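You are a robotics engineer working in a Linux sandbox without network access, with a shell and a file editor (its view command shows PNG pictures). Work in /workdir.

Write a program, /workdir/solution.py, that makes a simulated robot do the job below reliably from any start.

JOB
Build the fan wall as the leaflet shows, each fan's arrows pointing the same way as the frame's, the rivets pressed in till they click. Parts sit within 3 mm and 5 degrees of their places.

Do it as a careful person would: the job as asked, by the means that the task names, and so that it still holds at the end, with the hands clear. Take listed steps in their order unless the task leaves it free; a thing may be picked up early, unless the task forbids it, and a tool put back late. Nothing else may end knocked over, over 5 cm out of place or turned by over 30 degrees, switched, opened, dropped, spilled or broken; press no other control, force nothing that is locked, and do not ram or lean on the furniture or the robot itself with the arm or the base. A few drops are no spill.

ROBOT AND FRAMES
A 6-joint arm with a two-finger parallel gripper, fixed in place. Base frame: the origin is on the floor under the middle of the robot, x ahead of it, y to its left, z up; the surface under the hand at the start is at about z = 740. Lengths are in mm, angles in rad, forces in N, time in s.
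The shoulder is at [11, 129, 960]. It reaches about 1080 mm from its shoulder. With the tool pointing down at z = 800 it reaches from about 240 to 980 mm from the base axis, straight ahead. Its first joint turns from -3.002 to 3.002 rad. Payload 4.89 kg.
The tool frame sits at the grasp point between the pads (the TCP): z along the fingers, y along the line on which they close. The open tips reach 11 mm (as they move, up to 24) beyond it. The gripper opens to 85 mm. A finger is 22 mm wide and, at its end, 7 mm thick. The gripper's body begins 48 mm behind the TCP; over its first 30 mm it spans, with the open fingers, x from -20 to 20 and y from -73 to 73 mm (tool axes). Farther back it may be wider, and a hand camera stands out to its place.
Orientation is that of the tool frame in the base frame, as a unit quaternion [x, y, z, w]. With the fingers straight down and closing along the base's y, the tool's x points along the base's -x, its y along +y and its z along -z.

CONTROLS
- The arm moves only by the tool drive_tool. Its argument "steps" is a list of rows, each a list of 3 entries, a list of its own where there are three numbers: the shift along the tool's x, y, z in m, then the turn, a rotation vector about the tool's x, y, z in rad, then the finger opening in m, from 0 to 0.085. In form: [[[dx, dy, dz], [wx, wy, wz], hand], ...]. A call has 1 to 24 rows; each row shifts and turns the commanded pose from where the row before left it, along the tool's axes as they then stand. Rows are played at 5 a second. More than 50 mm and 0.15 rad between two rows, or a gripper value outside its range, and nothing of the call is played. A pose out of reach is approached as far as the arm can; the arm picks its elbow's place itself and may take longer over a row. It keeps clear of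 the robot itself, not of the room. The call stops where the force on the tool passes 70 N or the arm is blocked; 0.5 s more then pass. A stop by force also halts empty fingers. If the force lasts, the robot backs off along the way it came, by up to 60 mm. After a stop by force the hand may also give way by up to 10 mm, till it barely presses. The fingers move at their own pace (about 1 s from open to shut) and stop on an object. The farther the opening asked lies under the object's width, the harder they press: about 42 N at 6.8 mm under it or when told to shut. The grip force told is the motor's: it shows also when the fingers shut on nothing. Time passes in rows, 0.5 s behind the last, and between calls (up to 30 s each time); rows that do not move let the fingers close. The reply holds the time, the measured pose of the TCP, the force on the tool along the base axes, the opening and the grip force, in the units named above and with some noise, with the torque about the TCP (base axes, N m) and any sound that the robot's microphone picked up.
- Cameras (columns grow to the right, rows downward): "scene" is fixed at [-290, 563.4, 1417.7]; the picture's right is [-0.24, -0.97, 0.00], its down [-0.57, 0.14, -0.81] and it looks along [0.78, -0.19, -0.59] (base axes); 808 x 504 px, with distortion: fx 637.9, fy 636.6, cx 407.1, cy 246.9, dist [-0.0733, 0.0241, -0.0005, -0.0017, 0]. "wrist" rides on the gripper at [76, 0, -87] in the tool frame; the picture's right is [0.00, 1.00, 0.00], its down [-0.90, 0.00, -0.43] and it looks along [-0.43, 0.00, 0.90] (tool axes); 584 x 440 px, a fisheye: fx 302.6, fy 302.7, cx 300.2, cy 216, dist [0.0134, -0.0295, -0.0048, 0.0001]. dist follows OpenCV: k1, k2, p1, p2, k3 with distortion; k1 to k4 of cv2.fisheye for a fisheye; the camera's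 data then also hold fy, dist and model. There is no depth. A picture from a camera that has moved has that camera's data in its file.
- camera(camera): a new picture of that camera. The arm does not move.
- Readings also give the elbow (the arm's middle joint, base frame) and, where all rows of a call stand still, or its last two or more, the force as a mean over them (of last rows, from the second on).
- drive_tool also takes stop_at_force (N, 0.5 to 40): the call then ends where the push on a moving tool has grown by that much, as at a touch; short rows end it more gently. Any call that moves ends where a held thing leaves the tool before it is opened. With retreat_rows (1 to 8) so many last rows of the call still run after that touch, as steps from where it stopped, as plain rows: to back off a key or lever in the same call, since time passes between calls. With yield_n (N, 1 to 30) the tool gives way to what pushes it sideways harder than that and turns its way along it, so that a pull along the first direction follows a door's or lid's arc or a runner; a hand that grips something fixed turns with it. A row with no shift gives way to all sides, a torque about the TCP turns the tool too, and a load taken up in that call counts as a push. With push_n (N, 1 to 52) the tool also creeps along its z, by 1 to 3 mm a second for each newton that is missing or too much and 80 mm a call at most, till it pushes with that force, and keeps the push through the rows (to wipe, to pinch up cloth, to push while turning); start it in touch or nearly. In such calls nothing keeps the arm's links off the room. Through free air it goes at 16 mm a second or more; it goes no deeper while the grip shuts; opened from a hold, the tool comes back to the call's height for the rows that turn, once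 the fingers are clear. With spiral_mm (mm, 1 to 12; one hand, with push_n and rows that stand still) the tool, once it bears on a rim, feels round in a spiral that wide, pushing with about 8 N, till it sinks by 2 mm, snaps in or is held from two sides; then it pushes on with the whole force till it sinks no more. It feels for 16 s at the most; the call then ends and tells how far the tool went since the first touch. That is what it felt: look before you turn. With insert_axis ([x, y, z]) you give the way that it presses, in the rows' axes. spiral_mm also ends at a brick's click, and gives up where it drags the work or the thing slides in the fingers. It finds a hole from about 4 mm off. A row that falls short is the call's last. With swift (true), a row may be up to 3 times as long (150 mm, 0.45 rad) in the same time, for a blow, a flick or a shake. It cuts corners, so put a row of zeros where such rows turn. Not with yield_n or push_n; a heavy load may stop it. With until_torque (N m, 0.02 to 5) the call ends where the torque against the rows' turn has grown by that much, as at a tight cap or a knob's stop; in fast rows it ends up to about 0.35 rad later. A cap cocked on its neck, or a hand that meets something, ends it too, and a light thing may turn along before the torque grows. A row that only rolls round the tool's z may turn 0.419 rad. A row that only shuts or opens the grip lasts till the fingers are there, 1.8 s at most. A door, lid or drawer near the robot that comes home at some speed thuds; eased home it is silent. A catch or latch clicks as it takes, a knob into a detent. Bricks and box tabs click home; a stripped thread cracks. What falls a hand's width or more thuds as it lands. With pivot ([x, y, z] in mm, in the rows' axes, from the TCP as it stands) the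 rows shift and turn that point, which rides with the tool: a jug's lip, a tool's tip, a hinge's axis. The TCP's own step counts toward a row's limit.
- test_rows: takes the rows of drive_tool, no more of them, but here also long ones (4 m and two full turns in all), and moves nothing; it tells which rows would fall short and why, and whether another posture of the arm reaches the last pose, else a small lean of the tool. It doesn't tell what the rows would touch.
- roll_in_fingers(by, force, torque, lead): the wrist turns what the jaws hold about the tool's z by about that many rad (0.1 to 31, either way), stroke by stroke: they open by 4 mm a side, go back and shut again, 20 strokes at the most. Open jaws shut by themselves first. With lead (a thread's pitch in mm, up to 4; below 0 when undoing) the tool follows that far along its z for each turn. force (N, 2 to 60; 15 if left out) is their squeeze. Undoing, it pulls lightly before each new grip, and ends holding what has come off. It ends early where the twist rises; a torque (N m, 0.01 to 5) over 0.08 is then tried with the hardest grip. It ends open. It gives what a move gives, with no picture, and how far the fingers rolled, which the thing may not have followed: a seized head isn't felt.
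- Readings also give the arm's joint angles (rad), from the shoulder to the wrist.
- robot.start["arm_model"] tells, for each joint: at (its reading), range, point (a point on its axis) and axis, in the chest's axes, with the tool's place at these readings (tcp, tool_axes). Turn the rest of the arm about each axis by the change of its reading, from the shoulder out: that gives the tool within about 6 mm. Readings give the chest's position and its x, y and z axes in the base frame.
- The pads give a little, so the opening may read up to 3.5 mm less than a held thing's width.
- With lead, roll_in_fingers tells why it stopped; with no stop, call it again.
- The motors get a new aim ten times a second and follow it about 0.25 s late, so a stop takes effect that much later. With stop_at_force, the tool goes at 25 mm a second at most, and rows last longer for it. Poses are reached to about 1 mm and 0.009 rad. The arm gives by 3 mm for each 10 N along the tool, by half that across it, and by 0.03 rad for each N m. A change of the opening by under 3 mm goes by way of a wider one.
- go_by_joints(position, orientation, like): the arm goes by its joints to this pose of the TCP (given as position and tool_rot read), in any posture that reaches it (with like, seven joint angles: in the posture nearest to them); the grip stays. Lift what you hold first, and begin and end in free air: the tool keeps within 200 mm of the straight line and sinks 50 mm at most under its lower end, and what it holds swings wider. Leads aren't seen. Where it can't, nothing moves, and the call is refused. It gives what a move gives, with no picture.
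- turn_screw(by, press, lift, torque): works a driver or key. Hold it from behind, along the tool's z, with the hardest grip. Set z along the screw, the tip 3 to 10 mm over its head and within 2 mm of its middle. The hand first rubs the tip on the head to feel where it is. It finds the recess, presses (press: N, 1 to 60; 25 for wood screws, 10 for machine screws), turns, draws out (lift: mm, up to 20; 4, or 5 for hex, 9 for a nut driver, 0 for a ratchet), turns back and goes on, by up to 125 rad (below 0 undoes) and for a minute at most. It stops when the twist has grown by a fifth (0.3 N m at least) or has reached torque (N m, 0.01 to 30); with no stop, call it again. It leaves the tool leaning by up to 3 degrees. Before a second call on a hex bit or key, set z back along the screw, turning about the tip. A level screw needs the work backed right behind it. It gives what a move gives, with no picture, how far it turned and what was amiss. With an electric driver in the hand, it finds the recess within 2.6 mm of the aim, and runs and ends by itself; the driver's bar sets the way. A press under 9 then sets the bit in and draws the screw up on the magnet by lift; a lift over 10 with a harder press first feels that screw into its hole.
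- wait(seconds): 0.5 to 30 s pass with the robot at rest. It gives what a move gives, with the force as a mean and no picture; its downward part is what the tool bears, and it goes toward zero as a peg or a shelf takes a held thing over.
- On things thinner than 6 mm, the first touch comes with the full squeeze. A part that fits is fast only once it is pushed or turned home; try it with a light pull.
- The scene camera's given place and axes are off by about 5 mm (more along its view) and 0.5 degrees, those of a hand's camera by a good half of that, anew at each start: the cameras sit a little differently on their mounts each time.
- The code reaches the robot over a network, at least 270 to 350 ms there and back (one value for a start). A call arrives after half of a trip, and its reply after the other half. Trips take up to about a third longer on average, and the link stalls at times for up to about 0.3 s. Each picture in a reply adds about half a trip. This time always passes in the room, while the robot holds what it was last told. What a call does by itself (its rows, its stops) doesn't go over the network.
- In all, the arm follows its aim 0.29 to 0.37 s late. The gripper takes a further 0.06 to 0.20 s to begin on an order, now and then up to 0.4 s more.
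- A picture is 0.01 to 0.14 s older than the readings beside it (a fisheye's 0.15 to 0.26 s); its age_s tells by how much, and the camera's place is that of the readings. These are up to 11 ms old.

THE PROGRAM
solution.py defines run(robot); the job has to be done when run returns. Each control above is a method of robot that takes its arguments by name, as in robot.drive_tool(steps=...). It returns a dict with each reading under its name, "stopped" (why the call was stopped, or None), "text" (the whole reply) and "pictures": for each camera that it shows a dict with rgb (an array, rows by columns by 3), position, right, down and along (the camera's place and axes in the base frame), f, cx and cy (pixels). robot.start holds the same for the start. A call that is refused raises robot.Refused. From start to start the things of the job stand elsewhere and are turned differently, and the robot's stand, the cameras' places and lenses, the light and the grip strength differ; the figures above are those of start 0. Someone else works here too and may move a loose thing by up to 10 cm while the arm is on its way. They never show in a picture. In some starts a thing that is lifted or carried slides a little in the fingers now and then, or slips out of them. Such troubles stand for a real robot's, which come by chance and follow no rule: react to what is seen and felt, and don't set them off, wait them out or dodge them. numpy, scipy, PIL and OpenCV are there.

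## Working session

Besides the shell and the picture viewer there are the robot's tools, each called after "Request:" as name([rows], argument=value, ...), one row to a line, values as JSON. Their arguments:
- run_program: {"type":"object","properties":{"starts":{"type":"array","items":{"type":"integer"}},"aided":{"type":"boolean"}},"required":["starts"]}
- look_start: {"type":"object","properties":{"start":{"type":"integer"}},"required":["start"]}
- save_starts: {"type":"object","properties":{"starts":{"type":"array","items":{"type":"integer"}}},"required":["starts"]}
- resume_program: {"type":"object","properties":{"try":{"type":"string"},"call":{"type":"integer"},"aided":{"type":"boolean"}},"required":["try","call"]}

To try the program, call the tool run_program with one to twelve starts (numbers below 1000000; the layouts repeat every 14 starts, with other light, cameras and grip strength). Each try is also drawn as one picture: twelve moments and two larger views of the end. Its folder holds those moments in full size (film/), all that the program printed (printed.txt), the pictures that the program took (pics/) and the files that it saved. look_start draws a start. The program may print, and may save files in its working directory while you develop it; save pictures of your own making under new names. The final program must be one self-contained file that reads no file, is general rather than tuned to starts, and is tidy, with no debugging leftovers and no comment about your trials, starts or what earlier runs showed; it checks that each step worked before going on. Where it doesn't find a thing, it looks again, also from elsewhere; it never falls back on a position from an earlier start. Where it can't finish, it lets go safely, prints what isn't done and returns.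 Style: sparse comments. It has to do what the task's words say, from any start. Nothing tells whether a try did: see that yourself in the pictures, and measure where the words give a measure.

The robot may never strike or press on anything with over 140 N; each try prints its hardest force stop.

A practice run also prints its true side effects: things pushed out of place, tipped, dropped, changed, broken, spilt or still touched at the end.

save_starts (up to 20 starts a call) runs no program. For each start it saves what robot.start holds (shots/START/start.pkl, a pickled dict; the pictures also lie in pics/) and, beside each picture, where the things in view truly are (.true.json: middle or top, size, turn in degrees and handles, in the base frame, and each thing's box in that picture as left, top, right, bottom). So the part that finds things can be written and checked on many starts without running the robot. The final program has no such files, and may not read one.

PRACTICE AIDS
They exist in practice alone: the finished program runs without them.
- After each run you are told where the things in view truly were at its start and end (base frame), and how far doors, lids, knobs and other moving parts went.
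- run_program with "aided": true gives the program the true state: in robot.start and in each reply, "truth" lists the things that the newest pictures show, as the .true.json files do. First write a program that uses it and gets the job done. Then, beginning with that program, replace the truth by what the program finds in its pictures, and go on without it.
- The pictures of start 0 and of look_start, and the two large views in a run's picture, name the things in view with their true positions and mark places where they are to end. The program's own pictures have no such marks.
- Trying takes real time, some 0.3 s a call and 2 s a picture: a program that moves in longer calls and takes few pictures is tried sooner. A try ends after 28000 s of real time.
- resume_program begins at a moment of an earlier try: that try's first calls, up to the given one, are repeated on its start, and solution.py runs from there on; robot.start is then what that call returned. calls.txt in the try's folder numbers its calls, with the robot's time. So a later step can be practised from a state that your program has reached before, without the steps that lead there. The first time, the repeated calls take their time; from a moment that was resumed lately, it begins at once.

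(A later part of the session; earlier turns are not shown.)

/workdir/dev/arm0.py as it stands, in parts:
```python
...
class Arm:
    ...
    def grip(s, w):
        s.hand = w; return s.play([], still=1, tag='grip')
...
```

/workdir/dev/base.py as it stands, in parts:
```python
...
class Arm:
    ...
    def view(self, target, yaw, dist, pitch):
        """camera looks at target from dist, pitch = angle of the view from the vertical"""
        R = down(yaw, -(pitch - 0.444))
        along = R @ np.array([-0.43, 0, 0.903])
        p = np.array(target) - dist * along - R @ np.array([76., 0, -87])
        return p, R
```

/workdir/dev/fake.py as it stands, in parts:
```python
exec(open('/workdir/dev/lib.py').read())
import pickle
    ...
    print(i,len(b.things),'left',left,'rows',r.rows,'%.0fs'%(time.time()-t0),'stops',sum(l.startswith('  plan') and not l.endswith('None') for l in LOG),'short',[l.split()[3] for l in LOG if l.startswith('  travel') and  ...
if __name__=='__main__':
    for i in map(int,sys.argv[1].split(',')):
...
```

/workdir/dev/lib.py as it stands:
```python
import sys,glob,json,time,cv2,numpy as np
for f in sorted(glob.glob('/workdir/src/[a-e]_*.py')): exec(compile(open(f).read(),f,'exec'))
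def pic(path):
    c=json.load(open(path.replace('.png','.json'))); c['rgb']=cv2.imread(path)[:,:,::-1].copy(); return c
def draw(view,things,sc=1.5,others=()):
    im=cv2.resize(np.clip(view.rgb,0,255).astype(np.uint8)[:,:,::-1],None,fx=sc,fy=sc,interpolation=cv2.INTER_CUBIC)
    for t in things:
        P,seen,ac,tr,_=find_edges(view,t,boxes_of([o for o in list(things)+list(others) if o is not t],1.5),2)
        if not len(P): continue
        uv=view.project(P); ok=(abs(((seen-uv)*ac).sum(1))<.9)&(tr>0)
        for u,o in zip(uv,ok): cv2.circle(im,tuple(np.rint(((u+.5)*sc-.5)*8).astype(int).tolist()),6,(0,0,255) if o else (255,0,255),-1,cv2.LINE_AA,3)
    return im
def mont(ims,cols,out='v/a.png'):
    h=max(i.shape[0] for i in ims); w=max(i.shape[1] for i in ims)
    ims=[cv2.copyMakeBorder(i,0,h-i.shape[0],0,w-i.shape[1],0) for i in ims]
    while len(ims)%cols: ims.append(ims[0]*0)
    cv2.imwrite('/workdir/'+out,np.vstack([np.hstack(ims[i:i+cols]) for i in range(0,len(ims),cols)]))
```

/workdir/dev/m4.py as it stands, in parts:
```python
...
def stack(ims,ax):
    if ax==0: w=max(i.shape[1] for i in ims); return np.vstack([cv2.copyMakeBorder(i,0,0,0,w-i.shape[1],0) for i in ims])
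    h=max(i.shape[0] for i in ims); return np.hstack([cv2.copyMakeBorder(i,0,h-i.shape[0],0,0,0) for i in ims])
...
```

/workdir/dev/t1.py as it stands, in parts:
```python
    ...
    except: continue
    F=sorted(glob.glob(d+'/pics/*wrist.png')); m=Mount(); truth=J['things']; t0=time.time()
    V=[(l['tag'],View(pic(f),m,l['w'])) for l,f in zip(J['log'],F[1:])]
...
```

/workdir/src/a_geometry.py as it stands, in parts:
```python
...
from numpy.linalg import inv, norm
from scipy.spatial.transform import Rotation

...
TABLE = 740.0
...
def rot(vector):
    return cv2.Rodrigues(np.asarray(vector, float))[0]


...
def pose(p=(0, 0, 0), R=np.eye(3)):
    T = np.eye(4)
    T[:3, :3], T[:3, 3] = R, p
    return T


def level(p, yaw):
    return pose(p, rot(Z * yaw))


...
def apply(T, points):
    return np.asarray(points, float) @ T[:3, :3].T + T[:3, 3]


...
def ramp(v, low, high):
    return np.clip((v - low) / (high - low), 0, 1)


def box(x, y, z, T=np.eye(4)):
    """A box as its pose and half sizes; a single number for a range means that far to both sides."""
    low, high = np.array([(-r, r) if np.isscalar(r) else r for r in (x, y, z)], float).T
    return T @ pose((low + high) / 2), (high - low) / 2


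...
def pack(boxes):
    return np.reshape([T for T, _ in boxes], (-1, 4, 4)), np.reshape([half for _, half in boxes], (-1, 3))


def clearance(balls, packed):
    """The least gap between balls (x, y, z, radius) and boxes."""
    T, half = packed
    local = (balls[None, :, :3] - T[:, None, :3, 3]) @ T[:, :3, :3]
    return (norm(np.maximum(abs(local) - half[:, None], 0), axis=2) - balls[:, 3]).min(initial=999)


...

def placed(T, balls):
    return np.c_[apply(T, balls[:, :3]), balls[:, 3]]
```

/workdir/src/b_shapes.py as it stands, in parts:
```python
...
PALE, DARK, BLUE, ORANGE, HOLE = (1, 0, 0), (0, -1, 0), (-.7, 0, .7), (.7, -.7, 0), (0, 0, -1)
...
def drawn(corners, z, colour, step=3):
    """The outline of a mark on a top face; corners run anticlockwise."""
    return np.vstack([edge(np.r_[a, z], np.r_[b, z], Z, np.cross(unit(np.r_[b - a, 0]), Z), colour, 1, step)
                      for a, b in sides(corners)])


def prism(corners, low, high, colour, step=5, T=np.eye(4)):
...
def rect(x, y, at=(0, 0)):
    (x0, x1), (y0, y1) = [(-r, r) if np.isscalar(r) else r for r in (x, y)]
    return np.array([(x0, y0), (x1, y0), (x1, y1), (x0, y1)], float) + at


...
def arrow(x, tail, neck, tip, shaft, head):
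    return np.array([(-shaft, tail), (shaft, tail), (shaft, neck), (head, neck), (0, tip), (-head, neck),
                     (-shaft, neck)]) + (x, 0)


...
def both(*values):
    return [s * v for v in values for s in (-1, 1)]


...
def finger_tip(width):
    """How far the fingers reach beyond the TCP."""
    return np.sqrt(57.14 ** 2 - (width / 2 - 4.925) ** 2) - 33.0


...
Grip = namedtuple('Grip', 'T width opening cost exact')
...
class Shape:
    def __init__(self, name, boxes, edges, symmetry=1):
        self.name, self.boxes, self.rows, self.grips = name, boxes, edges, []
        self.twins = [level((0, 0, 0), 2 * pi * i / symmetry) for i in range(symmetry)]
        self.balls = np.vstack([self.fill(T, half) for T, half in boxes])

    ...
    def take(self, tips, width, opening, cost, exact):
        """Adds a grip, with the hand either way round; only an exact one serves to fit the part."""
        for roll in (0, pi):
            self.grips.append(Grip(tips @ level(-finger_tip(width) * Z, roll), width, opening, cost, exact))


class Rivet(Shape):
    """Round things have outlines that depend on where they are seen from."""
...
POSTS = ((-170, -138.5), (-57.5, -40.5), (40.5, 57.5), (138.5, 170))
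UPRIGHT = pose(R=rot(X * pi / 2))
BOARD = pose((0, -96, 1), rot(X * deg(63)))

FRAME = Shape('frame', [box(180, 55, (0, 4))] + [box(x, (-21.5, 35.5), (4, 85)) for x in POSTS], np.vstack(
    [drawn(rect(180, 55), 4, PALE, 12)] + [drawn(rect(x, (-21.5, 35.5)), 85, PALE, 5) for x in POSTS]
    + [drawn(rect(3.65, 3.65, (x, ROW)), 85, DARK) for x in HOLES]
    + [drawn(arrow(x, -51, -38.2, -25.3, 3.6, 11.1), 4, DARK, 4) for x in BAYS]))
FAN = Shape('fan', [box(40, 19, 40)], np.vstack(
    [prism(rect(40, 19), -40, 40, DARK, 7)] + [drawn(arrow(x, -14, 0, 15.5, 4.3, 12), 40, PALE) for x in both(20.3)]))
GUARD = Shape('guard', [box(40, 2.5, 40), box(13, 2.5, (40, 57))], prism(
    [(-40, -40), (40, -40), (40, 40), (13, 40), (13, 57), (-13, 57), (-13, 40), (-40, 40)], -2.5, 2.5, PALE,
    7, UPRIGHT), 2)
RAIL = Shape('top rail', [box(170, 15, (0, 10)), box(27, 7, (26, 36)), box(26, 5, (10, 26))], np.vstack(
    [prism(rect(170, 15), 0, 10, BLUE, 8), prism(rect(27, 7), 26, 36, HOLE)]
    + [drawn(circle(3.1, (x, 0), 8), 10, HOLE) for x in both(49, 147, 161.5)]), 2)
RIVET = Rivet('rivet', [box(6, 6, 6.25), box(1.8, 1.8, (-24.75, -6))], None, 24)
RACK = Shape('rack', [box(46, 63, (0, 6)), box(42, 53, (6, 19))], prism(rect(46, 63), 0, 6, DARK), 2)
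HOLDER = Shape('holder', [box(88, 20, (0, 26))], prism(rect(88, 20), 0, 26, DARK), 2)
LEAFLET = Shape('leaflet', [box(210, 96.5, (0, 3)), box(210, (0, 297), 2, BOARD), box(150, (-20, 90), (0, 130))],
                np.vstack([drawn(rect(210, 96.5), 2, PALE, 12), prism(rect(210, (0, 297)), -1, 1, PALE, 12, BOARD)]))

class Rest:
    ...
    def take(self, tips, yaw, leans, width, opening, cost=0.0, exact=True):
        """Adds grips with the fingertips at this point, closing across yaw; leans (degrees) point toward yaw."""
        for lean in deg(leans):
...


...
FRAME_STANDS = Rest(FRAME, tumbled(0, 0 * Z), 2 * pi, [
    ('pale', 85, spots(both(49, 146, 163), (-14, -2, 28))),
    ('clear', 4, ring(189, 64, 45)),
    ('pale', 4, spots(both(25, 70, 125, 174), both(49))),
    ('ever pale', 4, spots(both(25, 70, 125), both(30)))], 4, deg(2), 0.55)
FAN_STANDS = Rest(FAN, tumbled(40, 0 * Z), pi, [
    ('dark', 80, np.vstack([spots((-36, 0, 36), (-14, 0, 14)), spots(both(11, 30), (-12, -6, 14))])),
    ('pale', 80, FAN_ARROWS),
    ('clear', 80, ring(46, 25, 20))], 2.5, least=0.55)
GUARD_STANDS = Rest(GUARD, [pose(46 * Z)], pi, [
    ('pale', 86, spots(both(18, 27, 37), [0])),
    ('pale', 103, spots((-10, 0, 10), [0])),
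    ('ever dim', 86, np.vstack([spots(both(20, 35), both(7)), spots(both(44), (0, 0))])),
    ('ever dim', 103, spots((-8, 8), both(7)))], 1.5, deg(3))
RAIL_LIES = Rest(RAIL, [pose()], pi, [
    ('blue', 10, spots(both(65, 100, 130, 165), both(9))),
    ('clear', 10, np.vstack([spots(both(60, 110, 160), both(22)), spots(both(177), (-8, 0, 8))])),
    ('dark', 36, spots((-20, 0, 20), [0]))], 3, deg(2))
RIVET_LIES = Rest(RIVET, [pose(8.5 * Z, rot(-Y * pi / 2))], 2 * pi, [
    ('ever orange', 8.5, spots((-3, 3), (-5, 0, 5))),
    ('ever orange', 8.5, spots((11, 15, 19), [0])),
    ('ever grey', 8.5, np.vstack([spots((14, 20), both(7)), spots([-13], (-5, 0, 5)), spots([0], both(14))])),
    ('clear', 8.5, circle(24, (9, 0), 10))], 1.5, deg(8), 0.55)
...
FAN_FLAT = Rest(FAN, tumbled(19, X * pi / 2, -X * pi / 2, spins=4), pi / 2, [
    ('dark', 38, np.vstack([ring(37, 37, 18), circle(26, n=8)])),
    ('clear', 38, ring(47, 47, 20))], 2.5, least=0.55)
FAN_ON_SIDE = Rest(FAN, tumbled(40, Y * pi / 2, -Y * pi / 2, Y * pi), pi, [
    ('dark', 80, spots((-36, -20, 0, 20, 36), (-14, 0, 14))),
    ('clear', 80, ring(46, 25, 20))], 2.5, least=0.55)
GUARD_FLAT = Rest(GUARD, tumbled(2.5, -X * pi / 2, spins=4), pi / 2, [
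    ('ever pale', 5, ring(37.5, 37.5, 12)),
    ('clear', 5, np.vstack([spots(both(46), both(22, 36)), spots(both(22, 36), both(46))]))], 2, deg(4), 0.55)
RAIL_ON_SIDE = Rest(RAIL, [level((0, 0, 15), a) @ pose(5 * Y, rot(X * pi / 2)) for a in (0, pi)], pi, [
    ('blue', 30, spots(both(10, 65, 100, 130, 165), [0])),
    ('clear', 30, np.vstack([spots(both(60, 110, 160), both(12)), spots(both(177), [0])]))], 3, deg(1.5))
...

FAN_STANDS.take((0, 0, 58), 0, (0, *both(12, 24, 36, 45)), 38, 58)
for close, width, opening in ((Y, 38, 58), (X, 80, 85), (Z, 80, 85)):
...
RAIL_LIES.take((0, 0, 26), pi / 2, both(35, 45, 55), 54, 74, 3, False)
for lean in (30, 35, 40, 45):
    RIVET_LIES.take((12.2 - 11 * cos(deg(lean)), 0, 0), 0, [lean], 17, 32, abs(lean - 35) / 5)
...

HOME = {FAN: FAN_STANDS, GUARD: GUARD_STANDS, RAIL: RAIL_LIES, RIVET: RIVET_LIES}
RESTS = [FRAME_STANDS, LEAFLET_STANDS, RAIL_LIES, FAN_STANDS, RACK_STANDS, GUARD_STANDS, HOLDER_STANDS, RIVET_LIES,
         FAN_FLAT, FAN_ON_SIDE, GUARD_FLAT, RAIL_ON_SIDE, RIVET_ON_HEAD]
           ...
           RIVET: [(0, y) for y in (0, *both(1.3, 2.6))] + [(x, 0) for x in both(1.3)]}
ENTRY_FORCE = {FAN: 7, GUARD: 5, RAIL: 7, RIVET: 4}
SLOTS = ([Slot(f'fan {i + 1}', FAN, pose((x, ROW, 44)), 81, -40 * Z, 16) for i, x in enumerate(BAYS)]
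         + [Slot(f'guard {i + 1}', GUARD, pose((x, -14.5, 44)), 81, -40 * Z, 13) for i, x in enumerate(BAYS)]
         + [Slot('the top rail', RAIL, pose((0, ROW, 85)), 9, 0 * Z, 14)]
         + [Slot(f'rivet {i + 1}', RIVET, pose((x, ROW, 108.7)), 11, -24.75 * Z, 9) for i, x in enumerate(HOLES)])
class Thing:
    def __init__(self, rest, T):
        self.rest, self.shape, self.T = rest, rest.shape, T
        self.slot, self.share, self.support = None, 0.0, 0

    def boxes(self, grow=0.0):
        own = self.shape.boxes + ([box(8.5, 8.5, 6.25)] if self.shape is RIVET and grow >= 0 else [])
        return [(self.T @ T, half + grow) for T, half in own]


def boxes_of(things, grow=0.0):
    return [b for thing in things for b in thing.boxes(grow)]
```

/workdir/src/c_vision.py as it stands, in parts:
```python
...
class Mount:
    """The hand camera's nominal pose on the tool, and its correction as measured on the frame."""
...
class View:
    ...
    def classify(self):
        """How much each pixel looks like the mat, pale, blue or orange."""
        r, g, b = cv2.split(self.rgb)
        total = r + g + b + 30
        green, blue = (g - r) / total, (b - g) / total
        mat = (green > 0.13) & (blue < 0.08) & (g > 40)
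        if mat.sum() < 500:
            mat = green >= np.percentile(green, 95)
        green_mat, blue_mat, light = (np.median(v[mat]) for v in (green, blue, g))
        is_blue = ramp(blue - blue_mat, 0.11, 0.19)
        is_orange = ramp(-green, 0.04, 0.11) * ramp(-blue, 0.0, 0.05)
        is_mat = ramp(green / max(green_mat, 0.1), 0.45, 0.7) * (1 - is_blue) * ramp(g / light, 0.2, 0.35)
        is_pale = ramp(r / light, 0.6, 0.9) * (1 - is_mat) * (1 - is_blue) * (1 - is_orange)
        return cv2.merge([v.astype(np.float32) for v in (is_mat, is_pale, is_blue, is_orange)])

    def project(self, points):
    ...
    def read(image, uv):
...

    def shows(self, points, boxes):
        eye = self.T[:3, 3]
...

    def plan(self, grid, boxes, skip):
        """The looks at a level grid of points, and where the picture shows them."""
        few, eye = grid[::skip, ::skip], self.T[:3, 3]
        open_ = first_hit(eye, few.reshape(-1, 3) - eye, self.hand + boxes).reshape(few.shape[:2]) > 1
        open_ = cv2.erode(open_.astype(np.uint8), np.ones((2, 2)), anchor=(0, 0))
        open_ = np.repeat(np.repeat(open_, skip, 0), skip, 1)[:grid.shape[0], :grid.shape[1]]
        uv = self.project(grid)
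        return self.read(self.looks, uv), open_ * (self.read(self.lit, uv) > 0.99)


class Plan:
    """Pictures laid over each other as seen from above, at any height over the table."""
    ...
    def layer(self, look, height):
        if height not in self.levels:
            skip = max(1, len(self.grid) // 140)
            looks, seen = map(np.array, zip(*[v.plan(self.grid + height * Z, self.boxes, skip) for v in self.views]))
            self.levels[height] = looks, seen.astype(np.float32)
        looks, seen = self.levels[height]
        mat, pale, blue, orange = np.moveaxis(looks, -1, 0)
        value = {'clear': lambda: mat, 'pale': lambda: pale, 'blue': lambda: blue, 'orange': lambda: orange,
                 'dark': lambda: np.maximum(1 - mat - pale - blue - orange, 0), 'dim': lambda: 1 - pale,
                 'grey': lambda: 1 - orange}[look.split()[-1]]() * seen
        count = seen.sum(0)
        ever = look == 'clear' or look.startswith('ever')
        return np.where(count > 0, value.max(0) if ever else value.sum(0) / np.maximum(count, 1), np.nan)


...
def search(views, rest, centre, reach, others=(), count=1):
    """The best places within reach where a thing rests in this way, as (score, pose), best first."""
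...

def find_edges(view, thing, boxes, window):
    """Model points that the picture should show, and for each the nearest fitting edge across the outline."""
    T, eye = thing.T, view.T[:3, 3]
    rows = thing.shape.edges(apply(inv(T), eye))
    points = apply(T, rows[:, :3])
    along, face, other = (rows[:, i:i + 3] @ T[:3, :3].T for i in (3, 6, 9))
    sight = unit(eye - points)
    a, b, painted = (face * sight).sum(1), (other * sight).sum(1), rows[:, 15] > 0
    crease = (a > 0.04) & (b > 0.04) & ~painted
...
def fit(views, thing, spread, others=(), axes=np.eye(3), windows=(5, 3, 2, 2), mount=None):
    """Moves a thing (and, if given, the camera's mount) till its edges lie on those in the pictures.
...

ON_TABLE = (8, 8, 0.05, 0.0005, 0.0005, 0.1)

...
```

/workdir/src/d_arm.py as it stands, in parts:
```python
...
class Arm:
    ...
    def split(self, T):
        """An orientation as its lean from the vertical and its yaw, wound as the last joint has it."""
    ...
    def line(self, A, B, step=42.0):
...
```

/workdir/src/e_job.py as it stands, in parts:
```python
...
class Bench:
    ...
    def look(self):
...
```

View /workdir/v/a.png

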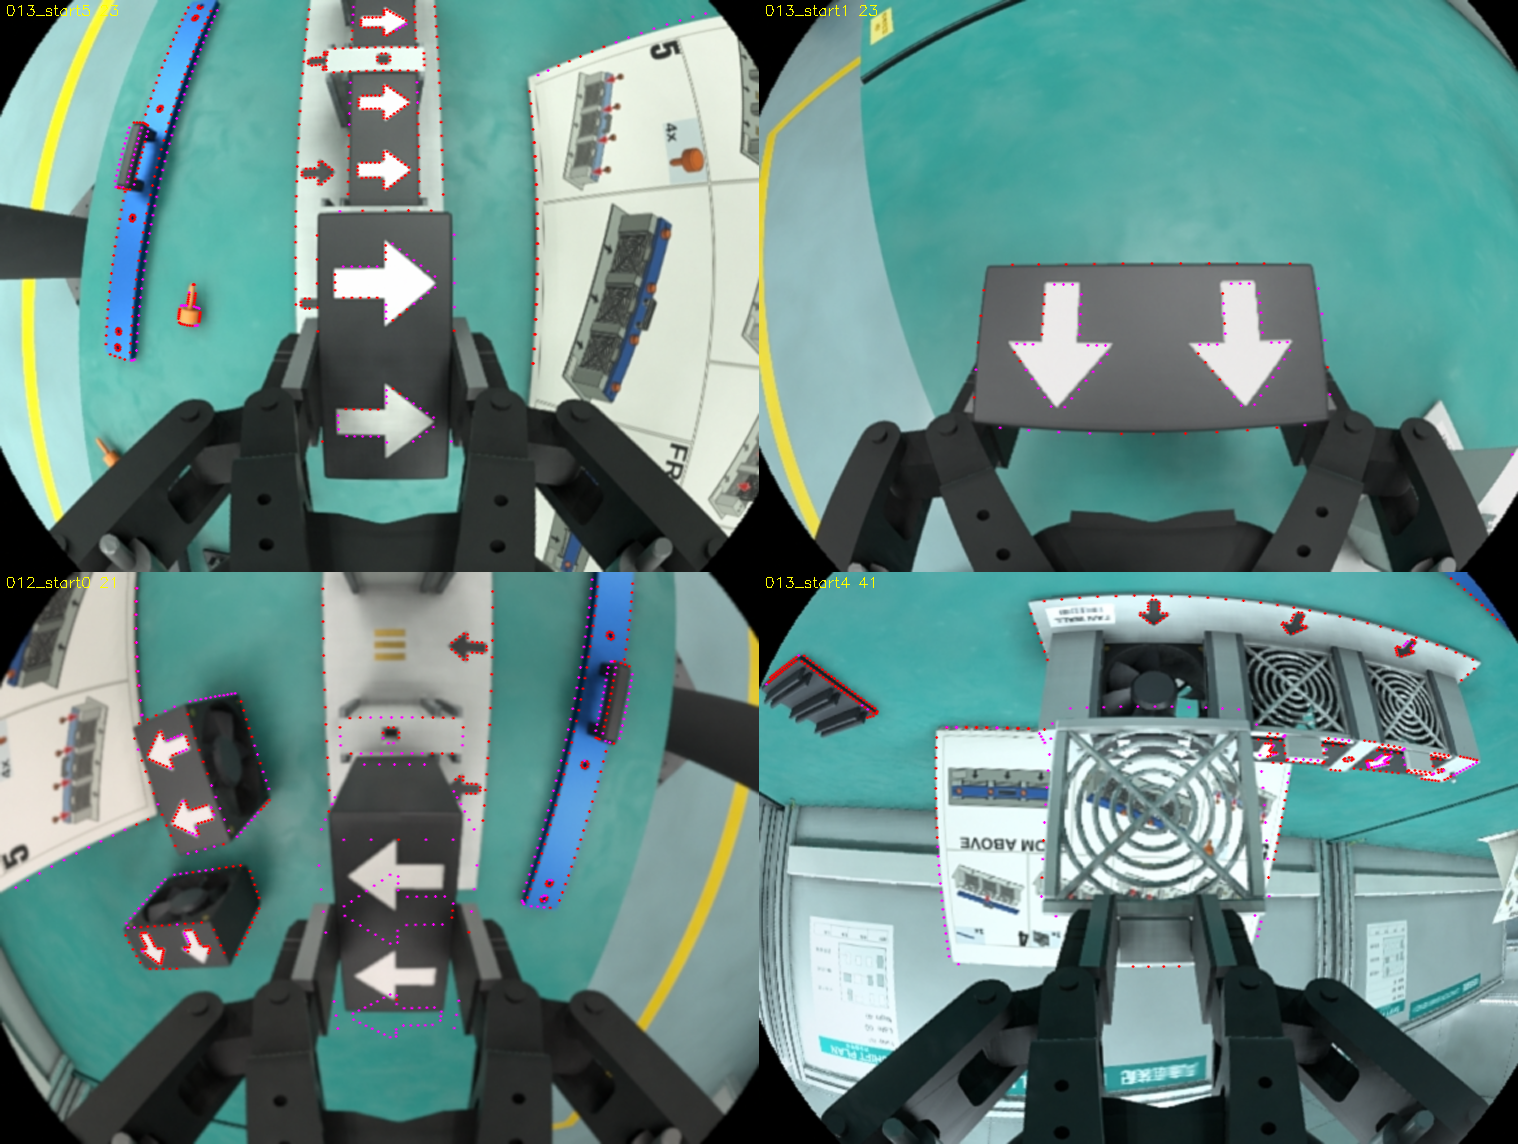

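```bash
cd /workdir; python --version; cp -r src src_v1; python - <<'E'
import re
def sub(path, old, new, count=1):
    s=open(path).read()
    assert s.count(old)>=1, (path, old[:60])
    open(path,'w').write(s.replace(old,new) if count==0 else s.replace(old,new,count))
B='src/b_shapes.py'; C='src/c_vision.py'; A='src/a_geometry.py'
sub(A,'''def placed(T, balls):
    return np.c_[apply(T, balls[:, :3]), balls[:, 3]]
''','''def placed(T, balls):
    return np.c_[apply(T, balls[:, :3]), balls[:, 3]]


def lowest(T, balls):
    return (placed(T, balls) @ (0, 0, 1, -1)).min()
''')
sub(B,'''    def __init__(self, name, boxes, edges, symmetry=1):
        self.name, self.boxes, self.rows, self.grips = name, boxes, edges, []
        self.twins = [level((0, 0, 0), 2 * pi * i / symmetry) for i in range(symmetry)]
''','''    """Twins are turns that change nothing; alikes are turns that change little but matter."""

    def __init__(self, name, look, boxes, edges, symmetry=1, alikes=()):
        self.name, self.look, self.boxes, self.rows, self.grips = name, look, boxes, edges, []
        self.twins = [level((0, 0, 0), 2 * pi * i / symmetry) for i in range(symmetry)]
        self.alikes = [np.eye(4), *alikes]
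''')
sub(B,'''        for roll in (0, pi):
            self.grips.append(Grip(tips @ level(-finger_tip(width) * Z, roll), width, opening, cost, exact))
''','''        for twin in self.twins if len(self.twins) == 2 else self.twins[:1]:
            for roll in (0, pi):
                T = twin @ tips @ level(-finger_tip(width) * Z, roll)
                if not any(np.allclose(T, grip.T) for grip in self.grips):
                    self.grips.append(Grip(T, width, opening, cost, exact))
''')
sub(B,"FRAME = Shape('frame', [box(180, 55, (0, 4))] + [box(x, (-21.5, 35.5), (4, 85)) for x in POSTS], np.vstack(",
      "QUARTERS = [pose(R=rot(Y * pi / 2 * i)) for i in (1, 2, 3)]\n\nFRAME = Shape('frame', 'pale', [box(180, 55, (0, 4))] + [box(x, (-21.5, 35.5), (4, 85)) for x in POSTS], np.vstack(")
sub(B,'''FAN = Shape('fan', [box(40, 19, 40)], np.vstack(
    [prism(rect(40, 19), -40, 40, DARK, 7)] + [drawn(arrow(x, -14, 0, 15.5, 4.3, 12), 40, PALE) for x in both(20.3)]))
GUARD = Shape('guard', [''','''FAN = Shape('fan', 'dark', [box(40, 19, 40)], np.vstack(
    [prism(rect(40, 19), -40, 40, DARK, 7)] + [drawn(arrow(x, -14, 0, 15.5, 4.3, 12), 40, PALE) for x in both(20.3)]),
    alikes=QUARTERS + [level((0, 0, 0), pi) @ T for T in [np.eye(4)] + QUARTERS])
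GUARD = Shape('guard', 'pale', [''')
sub(B,"    7, UPRIGHT), 2)","    7, UPRIGHT), 2, QUARTERS)")
sub(B,"Shape('top rail', [","Shape('top rail', 'blue', [")
sub(B,"Rivet('rivet', [","Rivet('rivet', 'orange', [")
sub(B,"Shape('rack', [","Shape('rack', 'dark', [")
sub(B,"Shape('holder', [","Shape('holder', 'dark', [")
sub(B,'''LEAFLET = Shape('leaflet', [box(210, 96.5, (0, 3)), box(210, (0, 297), 2, BOARD), box(150, (-20, 90), (0, 130))],
''','''LEAFLET = Shape('leaflet', 'pale',
                [box(210, 96.5, (0, 3)), box(210, (0, 297), 2, BOARD), box(150, (-20, 90), (0, 130))],
''')
s=open(B).read()
i=s.index("FAN_STANDS.take((0, 0, 58)"); j=s.index("for lean in (30, 35, 40, 45):")
s=s[:i]+'''for lean in (0, 12, 24, 36, 45):
    FAN_STANDS.take((0, 0, 46 + 12 * ramp(lean, 24, 45)), 0, both(lean), 38, 58, (lean / 15) ** 1.5)
for close, width, opening in ((Y, 38, 58), (X, 80, 85), (Z, 80, 85)):
    for angle in deg(np.arange(0, 360, 15)):
        ahead = rot(close * angle) @ np.roll(close, 1)
        short = max(-3, abs(ahead) @ (40, 19, 40) - 42)
        FAN.take(pose(-short * ahead, np.c_[np.cross(close, ahead), close, ahead]), width, opening, width / 25, False)
for lean in (0, 10, 20, 30):
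    GUARD_STANDS.take((0, 0, 88.5 + 11 * sin(deg(lean))), 0, both(lean), 5, 24, lean / 10)
for lean in (35, 45, 52):
    GUARD_FLAT.take((0, 49 - 11 * cos(deg(lean)), 0), -pi / 2, [lean], 26, 42, 8)
for place, yaw in (((0, 0, 0), pi / 2), ((27, 0, 0), 0), ((-27, 0, 0), 0)):
    GUARD_FLAT.take(place, yaw, both(0, 18, 36, 52), 80, 85, 3 + abs(place[0]) / 10, False)
RAIL_LIES.take((0, 0, 15), 0, both(0, 12, 24), 14, 38)
for angle in deg(np.arange(-105, 106, 15)):
    ahead = rot(X * angle) @ -Z
    RAIL.take(pose(31 * Z + 5 * ahead, np.c_[np.cross(X, ahead), X, ahead]), 54, 74, 3, False)
'''+s[j:]
s=s.replace('''RESTS = [FRAME_STANDS,''','''STOPOVERS = {FAN: [FAN_STANDS.T, *FAN_ON_SIDE.ways[:4:2], *FAN_FLAT.ways[::4]], GUARD: [GUARD_FLAT.T],
             RAIL: [RAIL_LIES.T, RAIL_ON_SIDE.T], RIVET: [RIVET_LIES.T]}
RESTS = [FRAME_STANDS,''')
s=s.replace("HOME = {FAN: FAN_STANDS, GUARD: GUARD_STANDS, RAIL: RAIL_LIES, RIVET: RIVET_LIES}\n","")
s=s.replace("ENTRY_FORCE = {FAN: 7, GUARD: 5, RAIL: 7, RIVET: 4}","ENTRY_FORCE = {FAN: 5, GUARD: 4, RAIL: 6, RIVET: 4}")
s=s.replace('''    def __init__(self, rest, T):
        self.rest, self.shape, self.T = rest, rest.shape, T
''','''    """A thing is askew if it doesn't simply rest on the table."""

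    def __init__(self, shape, T, askew=False):
        self.shape, self.T, self.askew = shape, T, askew
''')
s=s.replace('''        return [(self.T @ T, half + grow) for T, half in own]
''','''        return [(self.T @ T, half + grow) for T, half in own]

    def moved(self, T):
        return Thing(self.shape, T, self.askew)
''')
open(B,'w').write(s)

sub(C,'''        """How much each pixel looks like the mat, pale, blue or orange."""''','''        """How much each pixel has each look."""''')
sub(C,'''        return cv2.merge([v.astype(np.float32) for v in (is_mat, is_pale, is_blue, is_orange)])
''','''        looks = {'clear': is_mat, 'pale': is_pale, 'blue': is_blue, 'orange': is_orange, 'dim': 1 - is_pale,
                 'grey': 1 - is_orange, 'dark': np.maximum(1 - is_mat - is_pale - is_blue - is_orange, 0)}
        return {name: image.astype(np.float32) for name, image in looks.items()}
''')
sub(C,'''        """The looks at a level grid of points, and where the picture shows them."""''','''        """The pixels of a level grid of points, and which of them the picture shows."""''')
sub(C,'''        uv = self.project(grid)
        return self.read(self.looks, uv), open_ * (self.read(self.lit, uv) > 0.99)
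''','''        uv = self.project(grid).astype(np.float32)
        return uv, open_ * (self.read(self.lit, uv) > 0.99)
''')
s=open(C).read()
i=s.index("            looks, seen = map(np.array"); j=s.index("        count = seen.sum(0)")
s=s[:i]+'''            self.levels[height] = [view.plan(self.grid + height * Z, self.boxes, skip) for view in self.views]
        pixels, seen = zip(*self.levels[height])
        seen = np.array(seen, np.float32)
        value = seen * [view.read(view.looks[look.split()[-1]], uv) for view, uv in zip(self.views, pixels)]
'''+s[j:]
s=s.replace('''def find_edges(view''','''def colour_volume(views, look, centre, reach, cell, boxes):
    """How well all pictures agree on this look at each point over the table, indexed by y, x and z."""
    grid = Plan(views, centre, reach, cell, boxes).grid
    images = [cv2.morphologyEx(view.looks[look], cv2.MORPH_CLOSE, np.ones((7, 7))) for view in views]
    layers = []
    for height in np.arange(0, 160, cell):
        pixels, seen = zip(*[view.plan(grid + height * Z, boxes, max(2, len(grid) // 50)) for view in views])
        value, seen = np.array([View.read(image, uv) for image, uv in zip(images, pixels)]), np.array(seen) > 0
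        mean = (value * seen).sum(0) / np.maximum(seen.sum(0), 1)
        layers.append(np.where(seen.sum(0) > 1, (mean + np.where(seen, value, 1).min(0)) / 2, 0.3))
    return np.stack(layers, -1).astype(np.float32), grid[0, 0]


def search_freely(views, shape, centre, reach, others, count=12):
    """Poses of any height and slant in which the shape fills a blob of its colour, best first."""
    random = np.random.default_rng(len(views))
    body, half = shape.boxes[0]
    cell = max(2.5 if shape is RIVET else 3.5, reach / 130)
    volume, corner = colour_volume(views, shape.look, centre, reach, cell, boxes_of(others))
    own = shape.boxes[:1] if shape is RAIL else shape.boxes
    inside = np.vstack([apply(T, random.uniform(-h, h, (90 if T is body else 14, 3))) for T, h in own])
    shell = apply(body, random.uniform(-half - 12, half + 12, (600, 3)))
    shell = shell[[4 < clearance(np.r_[p, 0][None], pack(own)) for p in shell]][:110]
    corners = np.vstack([apply(T, h * np.array([(x, y, z) for x in both(1) for y in both(1) for z in both(1)]))
                         for T, h in shape.boxes])

    def mean_at(points, R, p):
        x, y, z = np.moveaxis(np.rint((points @ R.transpose(0, 2, 1) + (p - corner)[:, None]) / cell), -1, 0)
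        return volume.ravel()[np.ravel_multi_index(np.array([y, x, z], int), volume.shape, mode='clip')].mean(1)

    size = np.median(half) / cell
    blobs = (gaussian_filter(volume, 0.4 * size) - gaussian_filter(volume, 1.3 * size)).ravel()
    odds = np.maximum(blobs, 0).astype(float) ** 3 + 1e-12
    y, x, z = np.unravel_index(random.choice(len(odds), 6000, p=odds / odds.sum()), volume.shape)
    p, R = corner + cell * np.c_[x, y, z], Rotation.from_quat(random.normal(size=(6000, 4))).as_matrix()
    score = np.full(len(p), -9.0)
    for i, step in enumerate(np.geomspace(9, 0.7, 150)):
        turn = random.normal(size=p.shape) * step / (norm(half) - half + 8) / 1.5
        Q, q = R @ Rotation.from_rotvec(turn).as_matrix(), p + random.normal(size=p.shape) * step * 0.6
        q[:, 2] += np.maximum(0, TABLE - q[:, 2] - (Q[:, 2] @ corners.T).min(1))
        new = mean_at(inside, Q, q) - 0.6 * mean_at(shell, Q, q)
        better = new > score
        score[better], R[better], p[better] = new[better], Q[better], q[better]
        if i % 20 == 19:
            keep = np.argsort(-score)[:max(400, len(score) // 2)]
            score, R, p = score[keep], R[keep], p[keep]
    found = []
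    for i in np.argsort(-score):
        T = pose(p[i], R[i])
        spread = [norm(apply(T, corners)[:, None] - apply(F, corners), axis=2).min(1).max() for F in found]
        if len(found) < count and min(spread, default=99) > 8 and not overlaps(Thing(shape, T), others, 6):
            found.append(T)
    return found


def find_edges(view''')
i=s.index("ON_TABLE = ")
s=s[:i]+'''ON_TABLE, ASKEW = (8, 8, 0.05, 0.0005, 0.0005, 0.1), (5, 5, 5, 0.1, 0.1, 0.1)


def overlaps(thing, others, depth=2.5):
    balls = placed(thing.T, thing.shape.balls)
    others = [t for t in others if not (thing.shape is GUARD and t.shape is RACK)]
    return clearance(balls, pack(boxes_of(others, -0.5))) < -min(depth, 0.32 * depth * balls[:, 3].max())


def ranked(things):
    return sorted(things, key=lambda t: (t.share < 0.5, -t.support if t.share >= 0.5 else -t.share))


def find(views, rests, centre, reach, others=(), count=1, windows=(4, 3, 2, 2)):
    """Things that rest in one of these ways and whose outlines fit the pictures, best first."""
    fitted = []
    for rest in rests:
        for _, place in search(views, rest, centre, reach, others, count + 3):
            for way in rest.ways:
                thing = Thing(rest.shape, place @ way)
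                if not overlaps(thing, others):
                    fit(views, thing, ON_TABLE, others, windows=windows)
                    fitted.append(thing)
    found = []
    for thing in ranked(fitted):
        if len(found) < count and not overlaps(thing, found):
            found.append(thing)
    return found


def find_askew(views, shape, centre, reach, others):
    """The best fitting thing of this shape that lies on, or leans against, something else."""
    things = [Thing(shape, T, True) for T in search_freely(views, shape, centre, reach, others)]
    for thing in things:
        fit(views, thing, ASKEW, others, windows=(7, 5, 3, 2))
    things = [t.moved(t.T @ alike) for t in ranked(things)[:3] for alike in shape.alikes]
    for thing in things:
        fit(views, thing, ASKEW, others, windows=(4, 3, 2, 2))
    return ranked([t for t in things if not overlaps(t, others, 4)])[:1]


'''
open(C,'w').write(s)
sub(A,"from scipy.spatial","from scipy.ndimage import gaussian_filter\nfrom scipy.spatial")
E
cat > dev/show.py <<'E'
exec(open('/workdir/dev/lib.py').read())
import pickle
SH={s.name:s for s in (FRAME,FAN,GUARD,RAIL,RIVET,RACK,HOLDER,LEAFLET)}
def load(d):
    L=[]; f=open(d+'/looks.pkl','rb')
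    while True:
        try: L.append(pickle.load(f))
        except EOFError: break
    F=[p for p in sorted(glob.glob(d+'/pics/*wrist.png'),key=lambda p:int(p.split('/')[-1].split('_')[0])) if '/000_' not in p]
    return L,F
def state(d,n):
    L,F=load(d); l=L[n-1]; m=Mount(); m.fix=l['fix']; v=View(pic(F[n-1]),m,l['w'])
    T=[Thing(SH[x[0]] if isinstance(x[0],str) else RESTS[x[0]].shape,x[1],len(x)>3 and x[3]) for x in l['things']]
    for t,x in zip(T,l['things']): t.slot=x[2] and next(y for y in SLOTS if y.name==x[2])
    return v,T,l
if __name__=='__main__':
    sc=float(sys.argv[1]); ims=[]; d=None; raw=False
    for a in sys.argv[2:]:
        if a=='raw': raw=True; continue
        if not a.isdigit(): d=glob.glob('runs/'+a)[0]; continue
        v,T,l=state(d,int(a)); im=draw(v,[] if raw else T,sc); cv2.putText(im,d[5:]+' '+a,(5,15),0,.5,(0,255,255),1); ims.append(im)
    mont(ims,min(len(ims),int(3.3/sc)))
E
cat > dev/askew.py <<'E'
exec(open('/workdir/dev/show.py').read().split("if __name__")[0])
names={'fan':'bay fan','guard':'finger guard','top rail':'top rail','rivet':'push rivet'}
CZ={'rivet':-9.25,'guard':8.5,'top rail':18}
def test(d,a,b,shape,near=None,reach=220):
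    S=[state('runs/'+d,n) for n in range(a,b+1)]; V=[s[0] for s in S]; T=S[-1][1]
    truth=[u for s in S for u in s[2]['truth'] if u['name']==names[shape.name]]
    c=V[0].T[:3,3]+V[0].T[:3,2]*0; c=np.mean([v.T[:3,3] for v in V],0); c[2]=740
    if near is not None:
        t=min([t for t in T if t.shape is shape and not t.slot],key=lambda t:norm(t.T[:3,3]-c)); T.remove(t); c=t.T[:3,3]*(1,1,0)+(30,40,740)
    t0=time.time(); R=find_askew(V,shape,c,reach,T)
    for r in R:
        p=apply(r.T,(0,0,CZ.get(shape.name,0))); u=min(truth,key=lambda u:norm(p-u['centre']))
        print(d,a,shape.name,'q%.2f n%d'%(r.share,r.support),p.round(1),'err',(u['centre']-p).round(1),'tilt %.0f'%np.degrees(np.arccos(r.T[2,2])),u['tilt'],'%.0fs'%(time.time()-t0))
    if not R: print(d,a,shape.name,'none')
    return V,R
if __name__=='__main__':
    test('012_start0',41,44,GUARD); test('012_start0',41,44,RIVET,1); test('012_start2',19,22,FAN); test('012_start2',19,22,FAN,1); test('012_start2',34,37,FAN)
    test('012_start0',41,44,FAN)
E
python dev/askew.py; grep -B1 -A30 '!!' runs/013_start4/log.txt | grep -E '!!|look' | head -40 | cut -c1-40 | tr '\n' ';'
```

```text
Python 3.13.15
012_start0 41 guard q0.71 n82 [768.2 223.5 793.8] err [-1.2 -0.5  0.2] tilt 6 6 11s
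012_start0 41 rivet q0.80 n96 [717.4 411.3 748.9] err [-0.4 -0.3 -0.9] tilt 91 90 9s
012_start2 19 fan q0.42 n-9 [145.1 507.3 912. ] err [ 212.9  115.7 -132. ] tilt 90 0 9s
012_start2 19 fan q0.85 n174 [297.3 835.4 759.1] err [ 0.7 -1.4 -0.1] tilt 90 90 10s
012_start2 34 fan q0.94 n175 [120.  806.8 779.9] err [-0.  -1.8  0.1] tilt 180 90 9s
012_start0 41 fan q0.34 n-44 [512.2 159.  848. ] err [ 67.8 267.  -64. ] tilt 91 0 9s
!! stopped in row 14: the held thing lef;  look 27 t 329.2 w 60.3;  look 28 t 333.6 w 60.3;  look 29 t 338.0 w 60.3;  look 30 t 344.6 w 60.3;  look 31 t 362.5 w 24.5;  look 32 t 365.9 w 24.5;!! stopped in row 7: the held thing left;  look 45 t 586.3 w 60.5;  look 46 t 590.9 w 60.5;  look 47 t 597.6 w 60.5;  look 48 t 616.3 w 38.4;  look 49 t 619.6 w 38.4;!! the rivet is not where it was;  look 63 t 818.1 w 59.9;  look 64 t 822.6 w 59.9;  look 65 t 827.0 w 59.9;  look 66 t 833.5 w 59.9;  look 67 t 843.2 w 59.9;  look 68 t 853.2 w 32.0;!! the rivet is not where it was;  look 69 t 862.4 w 60.0;  look 70 t 866.5 w 60.0;  look 71 t 871.1 w 60.0;  look 72 t 878.1 w 60.0;  look 73 t 888.8 w 60.0;  look 74 t 898.7 w 31.9;  look 75 t 902.1 w 31.9;!! the rivet is not where it was;  look 85 t 1082.4 w 60.5;  look 86 t 1086.7 w 60.5;  look 87 t 1091.2 w 60.5;  look 88 t 1097.9 w 60.5;  look 89 t 1108.3 w 60.5;  look 90 t 1118.9 w 32.5;
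```

```bash
cd /workdir; python dev/show.py 0.8 012_start2 raw 34 35 36 37
```

```text
(no output)
```

View /workdir/v/a.png

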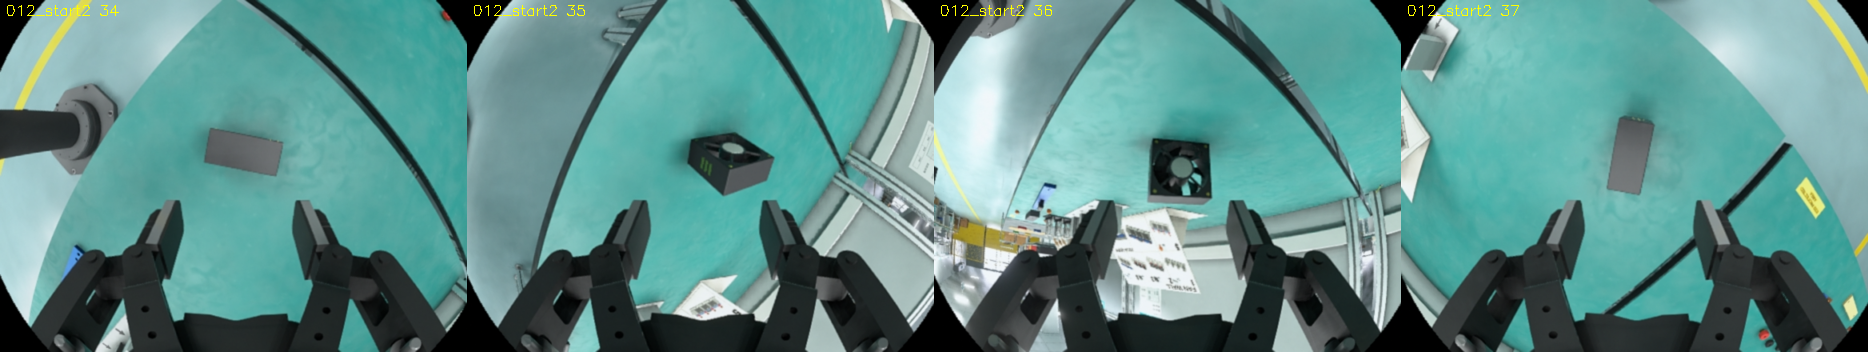

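```bash
cd /workdir; cat > /tmp/g.py <<'E'
exec(open('/workdir/dev/askew.py').read().split("if __name__")[0])
V,R=test('012_start2',34,37,FAN); T=R[0].T; ims=[]
for s in (-1,1):
    y,z=np.meshgrid(np.arange(-20,20,.125),np.arange(-42,42,.125))
    P=apply(T,np.stack([s*40+0*y,y,z],-1).reshape(-1,3)).reshape(*y.shape,3)
    im=np.clip(View.read(V[1].rgb,V[1].project(P))*2.2,0,255).astype(np.uint8)[:,:,::-1].copy()
    for k in range(-40,41,5): cv2.line(im,(0,(k+42)*8),(12,(k+42)*8),(0,0,255)); cv2.line(im,((k+20)*8,0),((k+20)*8,12),(0,0,255))
    ims.append(im)
    g=View.read(V[1].rgb,V[1].project(P)); g=g[...,1]-g[...,2]
    print(s,np.round(g[:,120:200].mean(1)[::8]).astype(int).tolist()); print(np.round(g[300:370].mean(0)[::8]).astype(int).tolist())
mont(ims,2)
E
python /tmp/g.py
```

```text
Traceback (most recent call last):
  File "/tmp/g.py", line 1, in <module>
    exec(open('/workdir/dev/askew.py').read().split("if __name__")[0])
    ~~~~^^^^^^^^^^^^^^^^^^^^^^^^^^^^^^^^^^^^^^^^^^^^^^^^^^^^^^^^^^^^^^
  File "<string>", line 1
    exec(open('/workdir/dev/show.py').read().split("
                                                   ^
SyntaxError: unterminated string literal (detected at line 1)
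```

View /workdir/v/a.png

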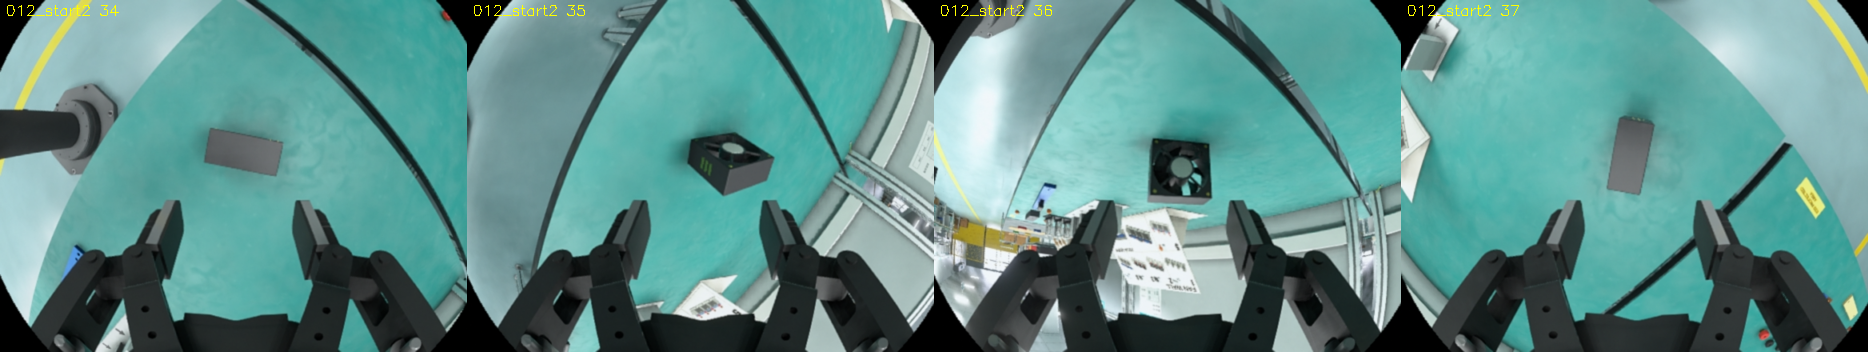

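```bash
cd /workdir; sed -i 's/split("if __name__")/split("\\nif __name__")/' dev/askew.py dev/holds.py /tmp/g.py; python /tmp/g.py
```

```text
012_start2 34 fan q0.94 n175 [120.  806.8 779.9] err [-0.  -1.8  0.1] tilt 180 90 8s
-1 [-2, -1, -1, -1, -1, -1, -1, -1, -1, -1, -1, -1, -1, -1, -1, -1, -1, -1, 0, 0, 0, -1, -1, -1, -1, -1, -1, 0, 3, 7, 14, 23, 32, 38, 38, 35, 29, 24, 23, 27, 32, 36, 36, 32, 27, 23, 23, 27, 32, 35, 35, 31, 24, 16, 10, 5, 2, 0, -1, -1, -1, -1, -1, -1, -1, -1, 0, 0, 0, -1, -1, -1, -1, -1, -1, -1, 0, 0, 1, 1, 2, 3, 4, 4]
[1, 1, 0, 0, -1, -1, -1, -1, 0, 1, 5, 10, 16, 22, 27, 29, 30, 29, 29, 29, 29, 29, 29, 29, 29, 27, 24, 20, 15, 9, 5, 2, 0, 0, 0, 1, 2, 3, 5, 6]
1 [7, 6, 4, 2, 0, -1, -2, -2, -2, -2, -2, -3, -3, -3, -3, -3, -2, -2, -2, -2, -2, -2, -1, -1, -1, 0, 0, 0, 0, 0, 0, 0, 0, 0, 0, 0, 0, 0, 0, 0, 0, 0, 0, 0, 0, 0, 0, 0, 0, 0, 0, 0, 0, 0, 0, 1, 2, 3, 4, 6, 7, 7, 8, 8, 8, 8, 8, 8, 8, 8, 8, 8, 8, 7, 7, 7, 6, 6, 6, 6, 6, 6, 6, 5]
[7, 5, 4, 2, 2, 1, 1, 1, 1, 1, 1, 1, 0, 0, 0, 0, 0, 0, 0, 0, 0, 0, 0, 0, 0, 1, 0, 0, 0, 0, 1, 1, 1, 1, 0, 0, 0, -1, -1, -1]
```

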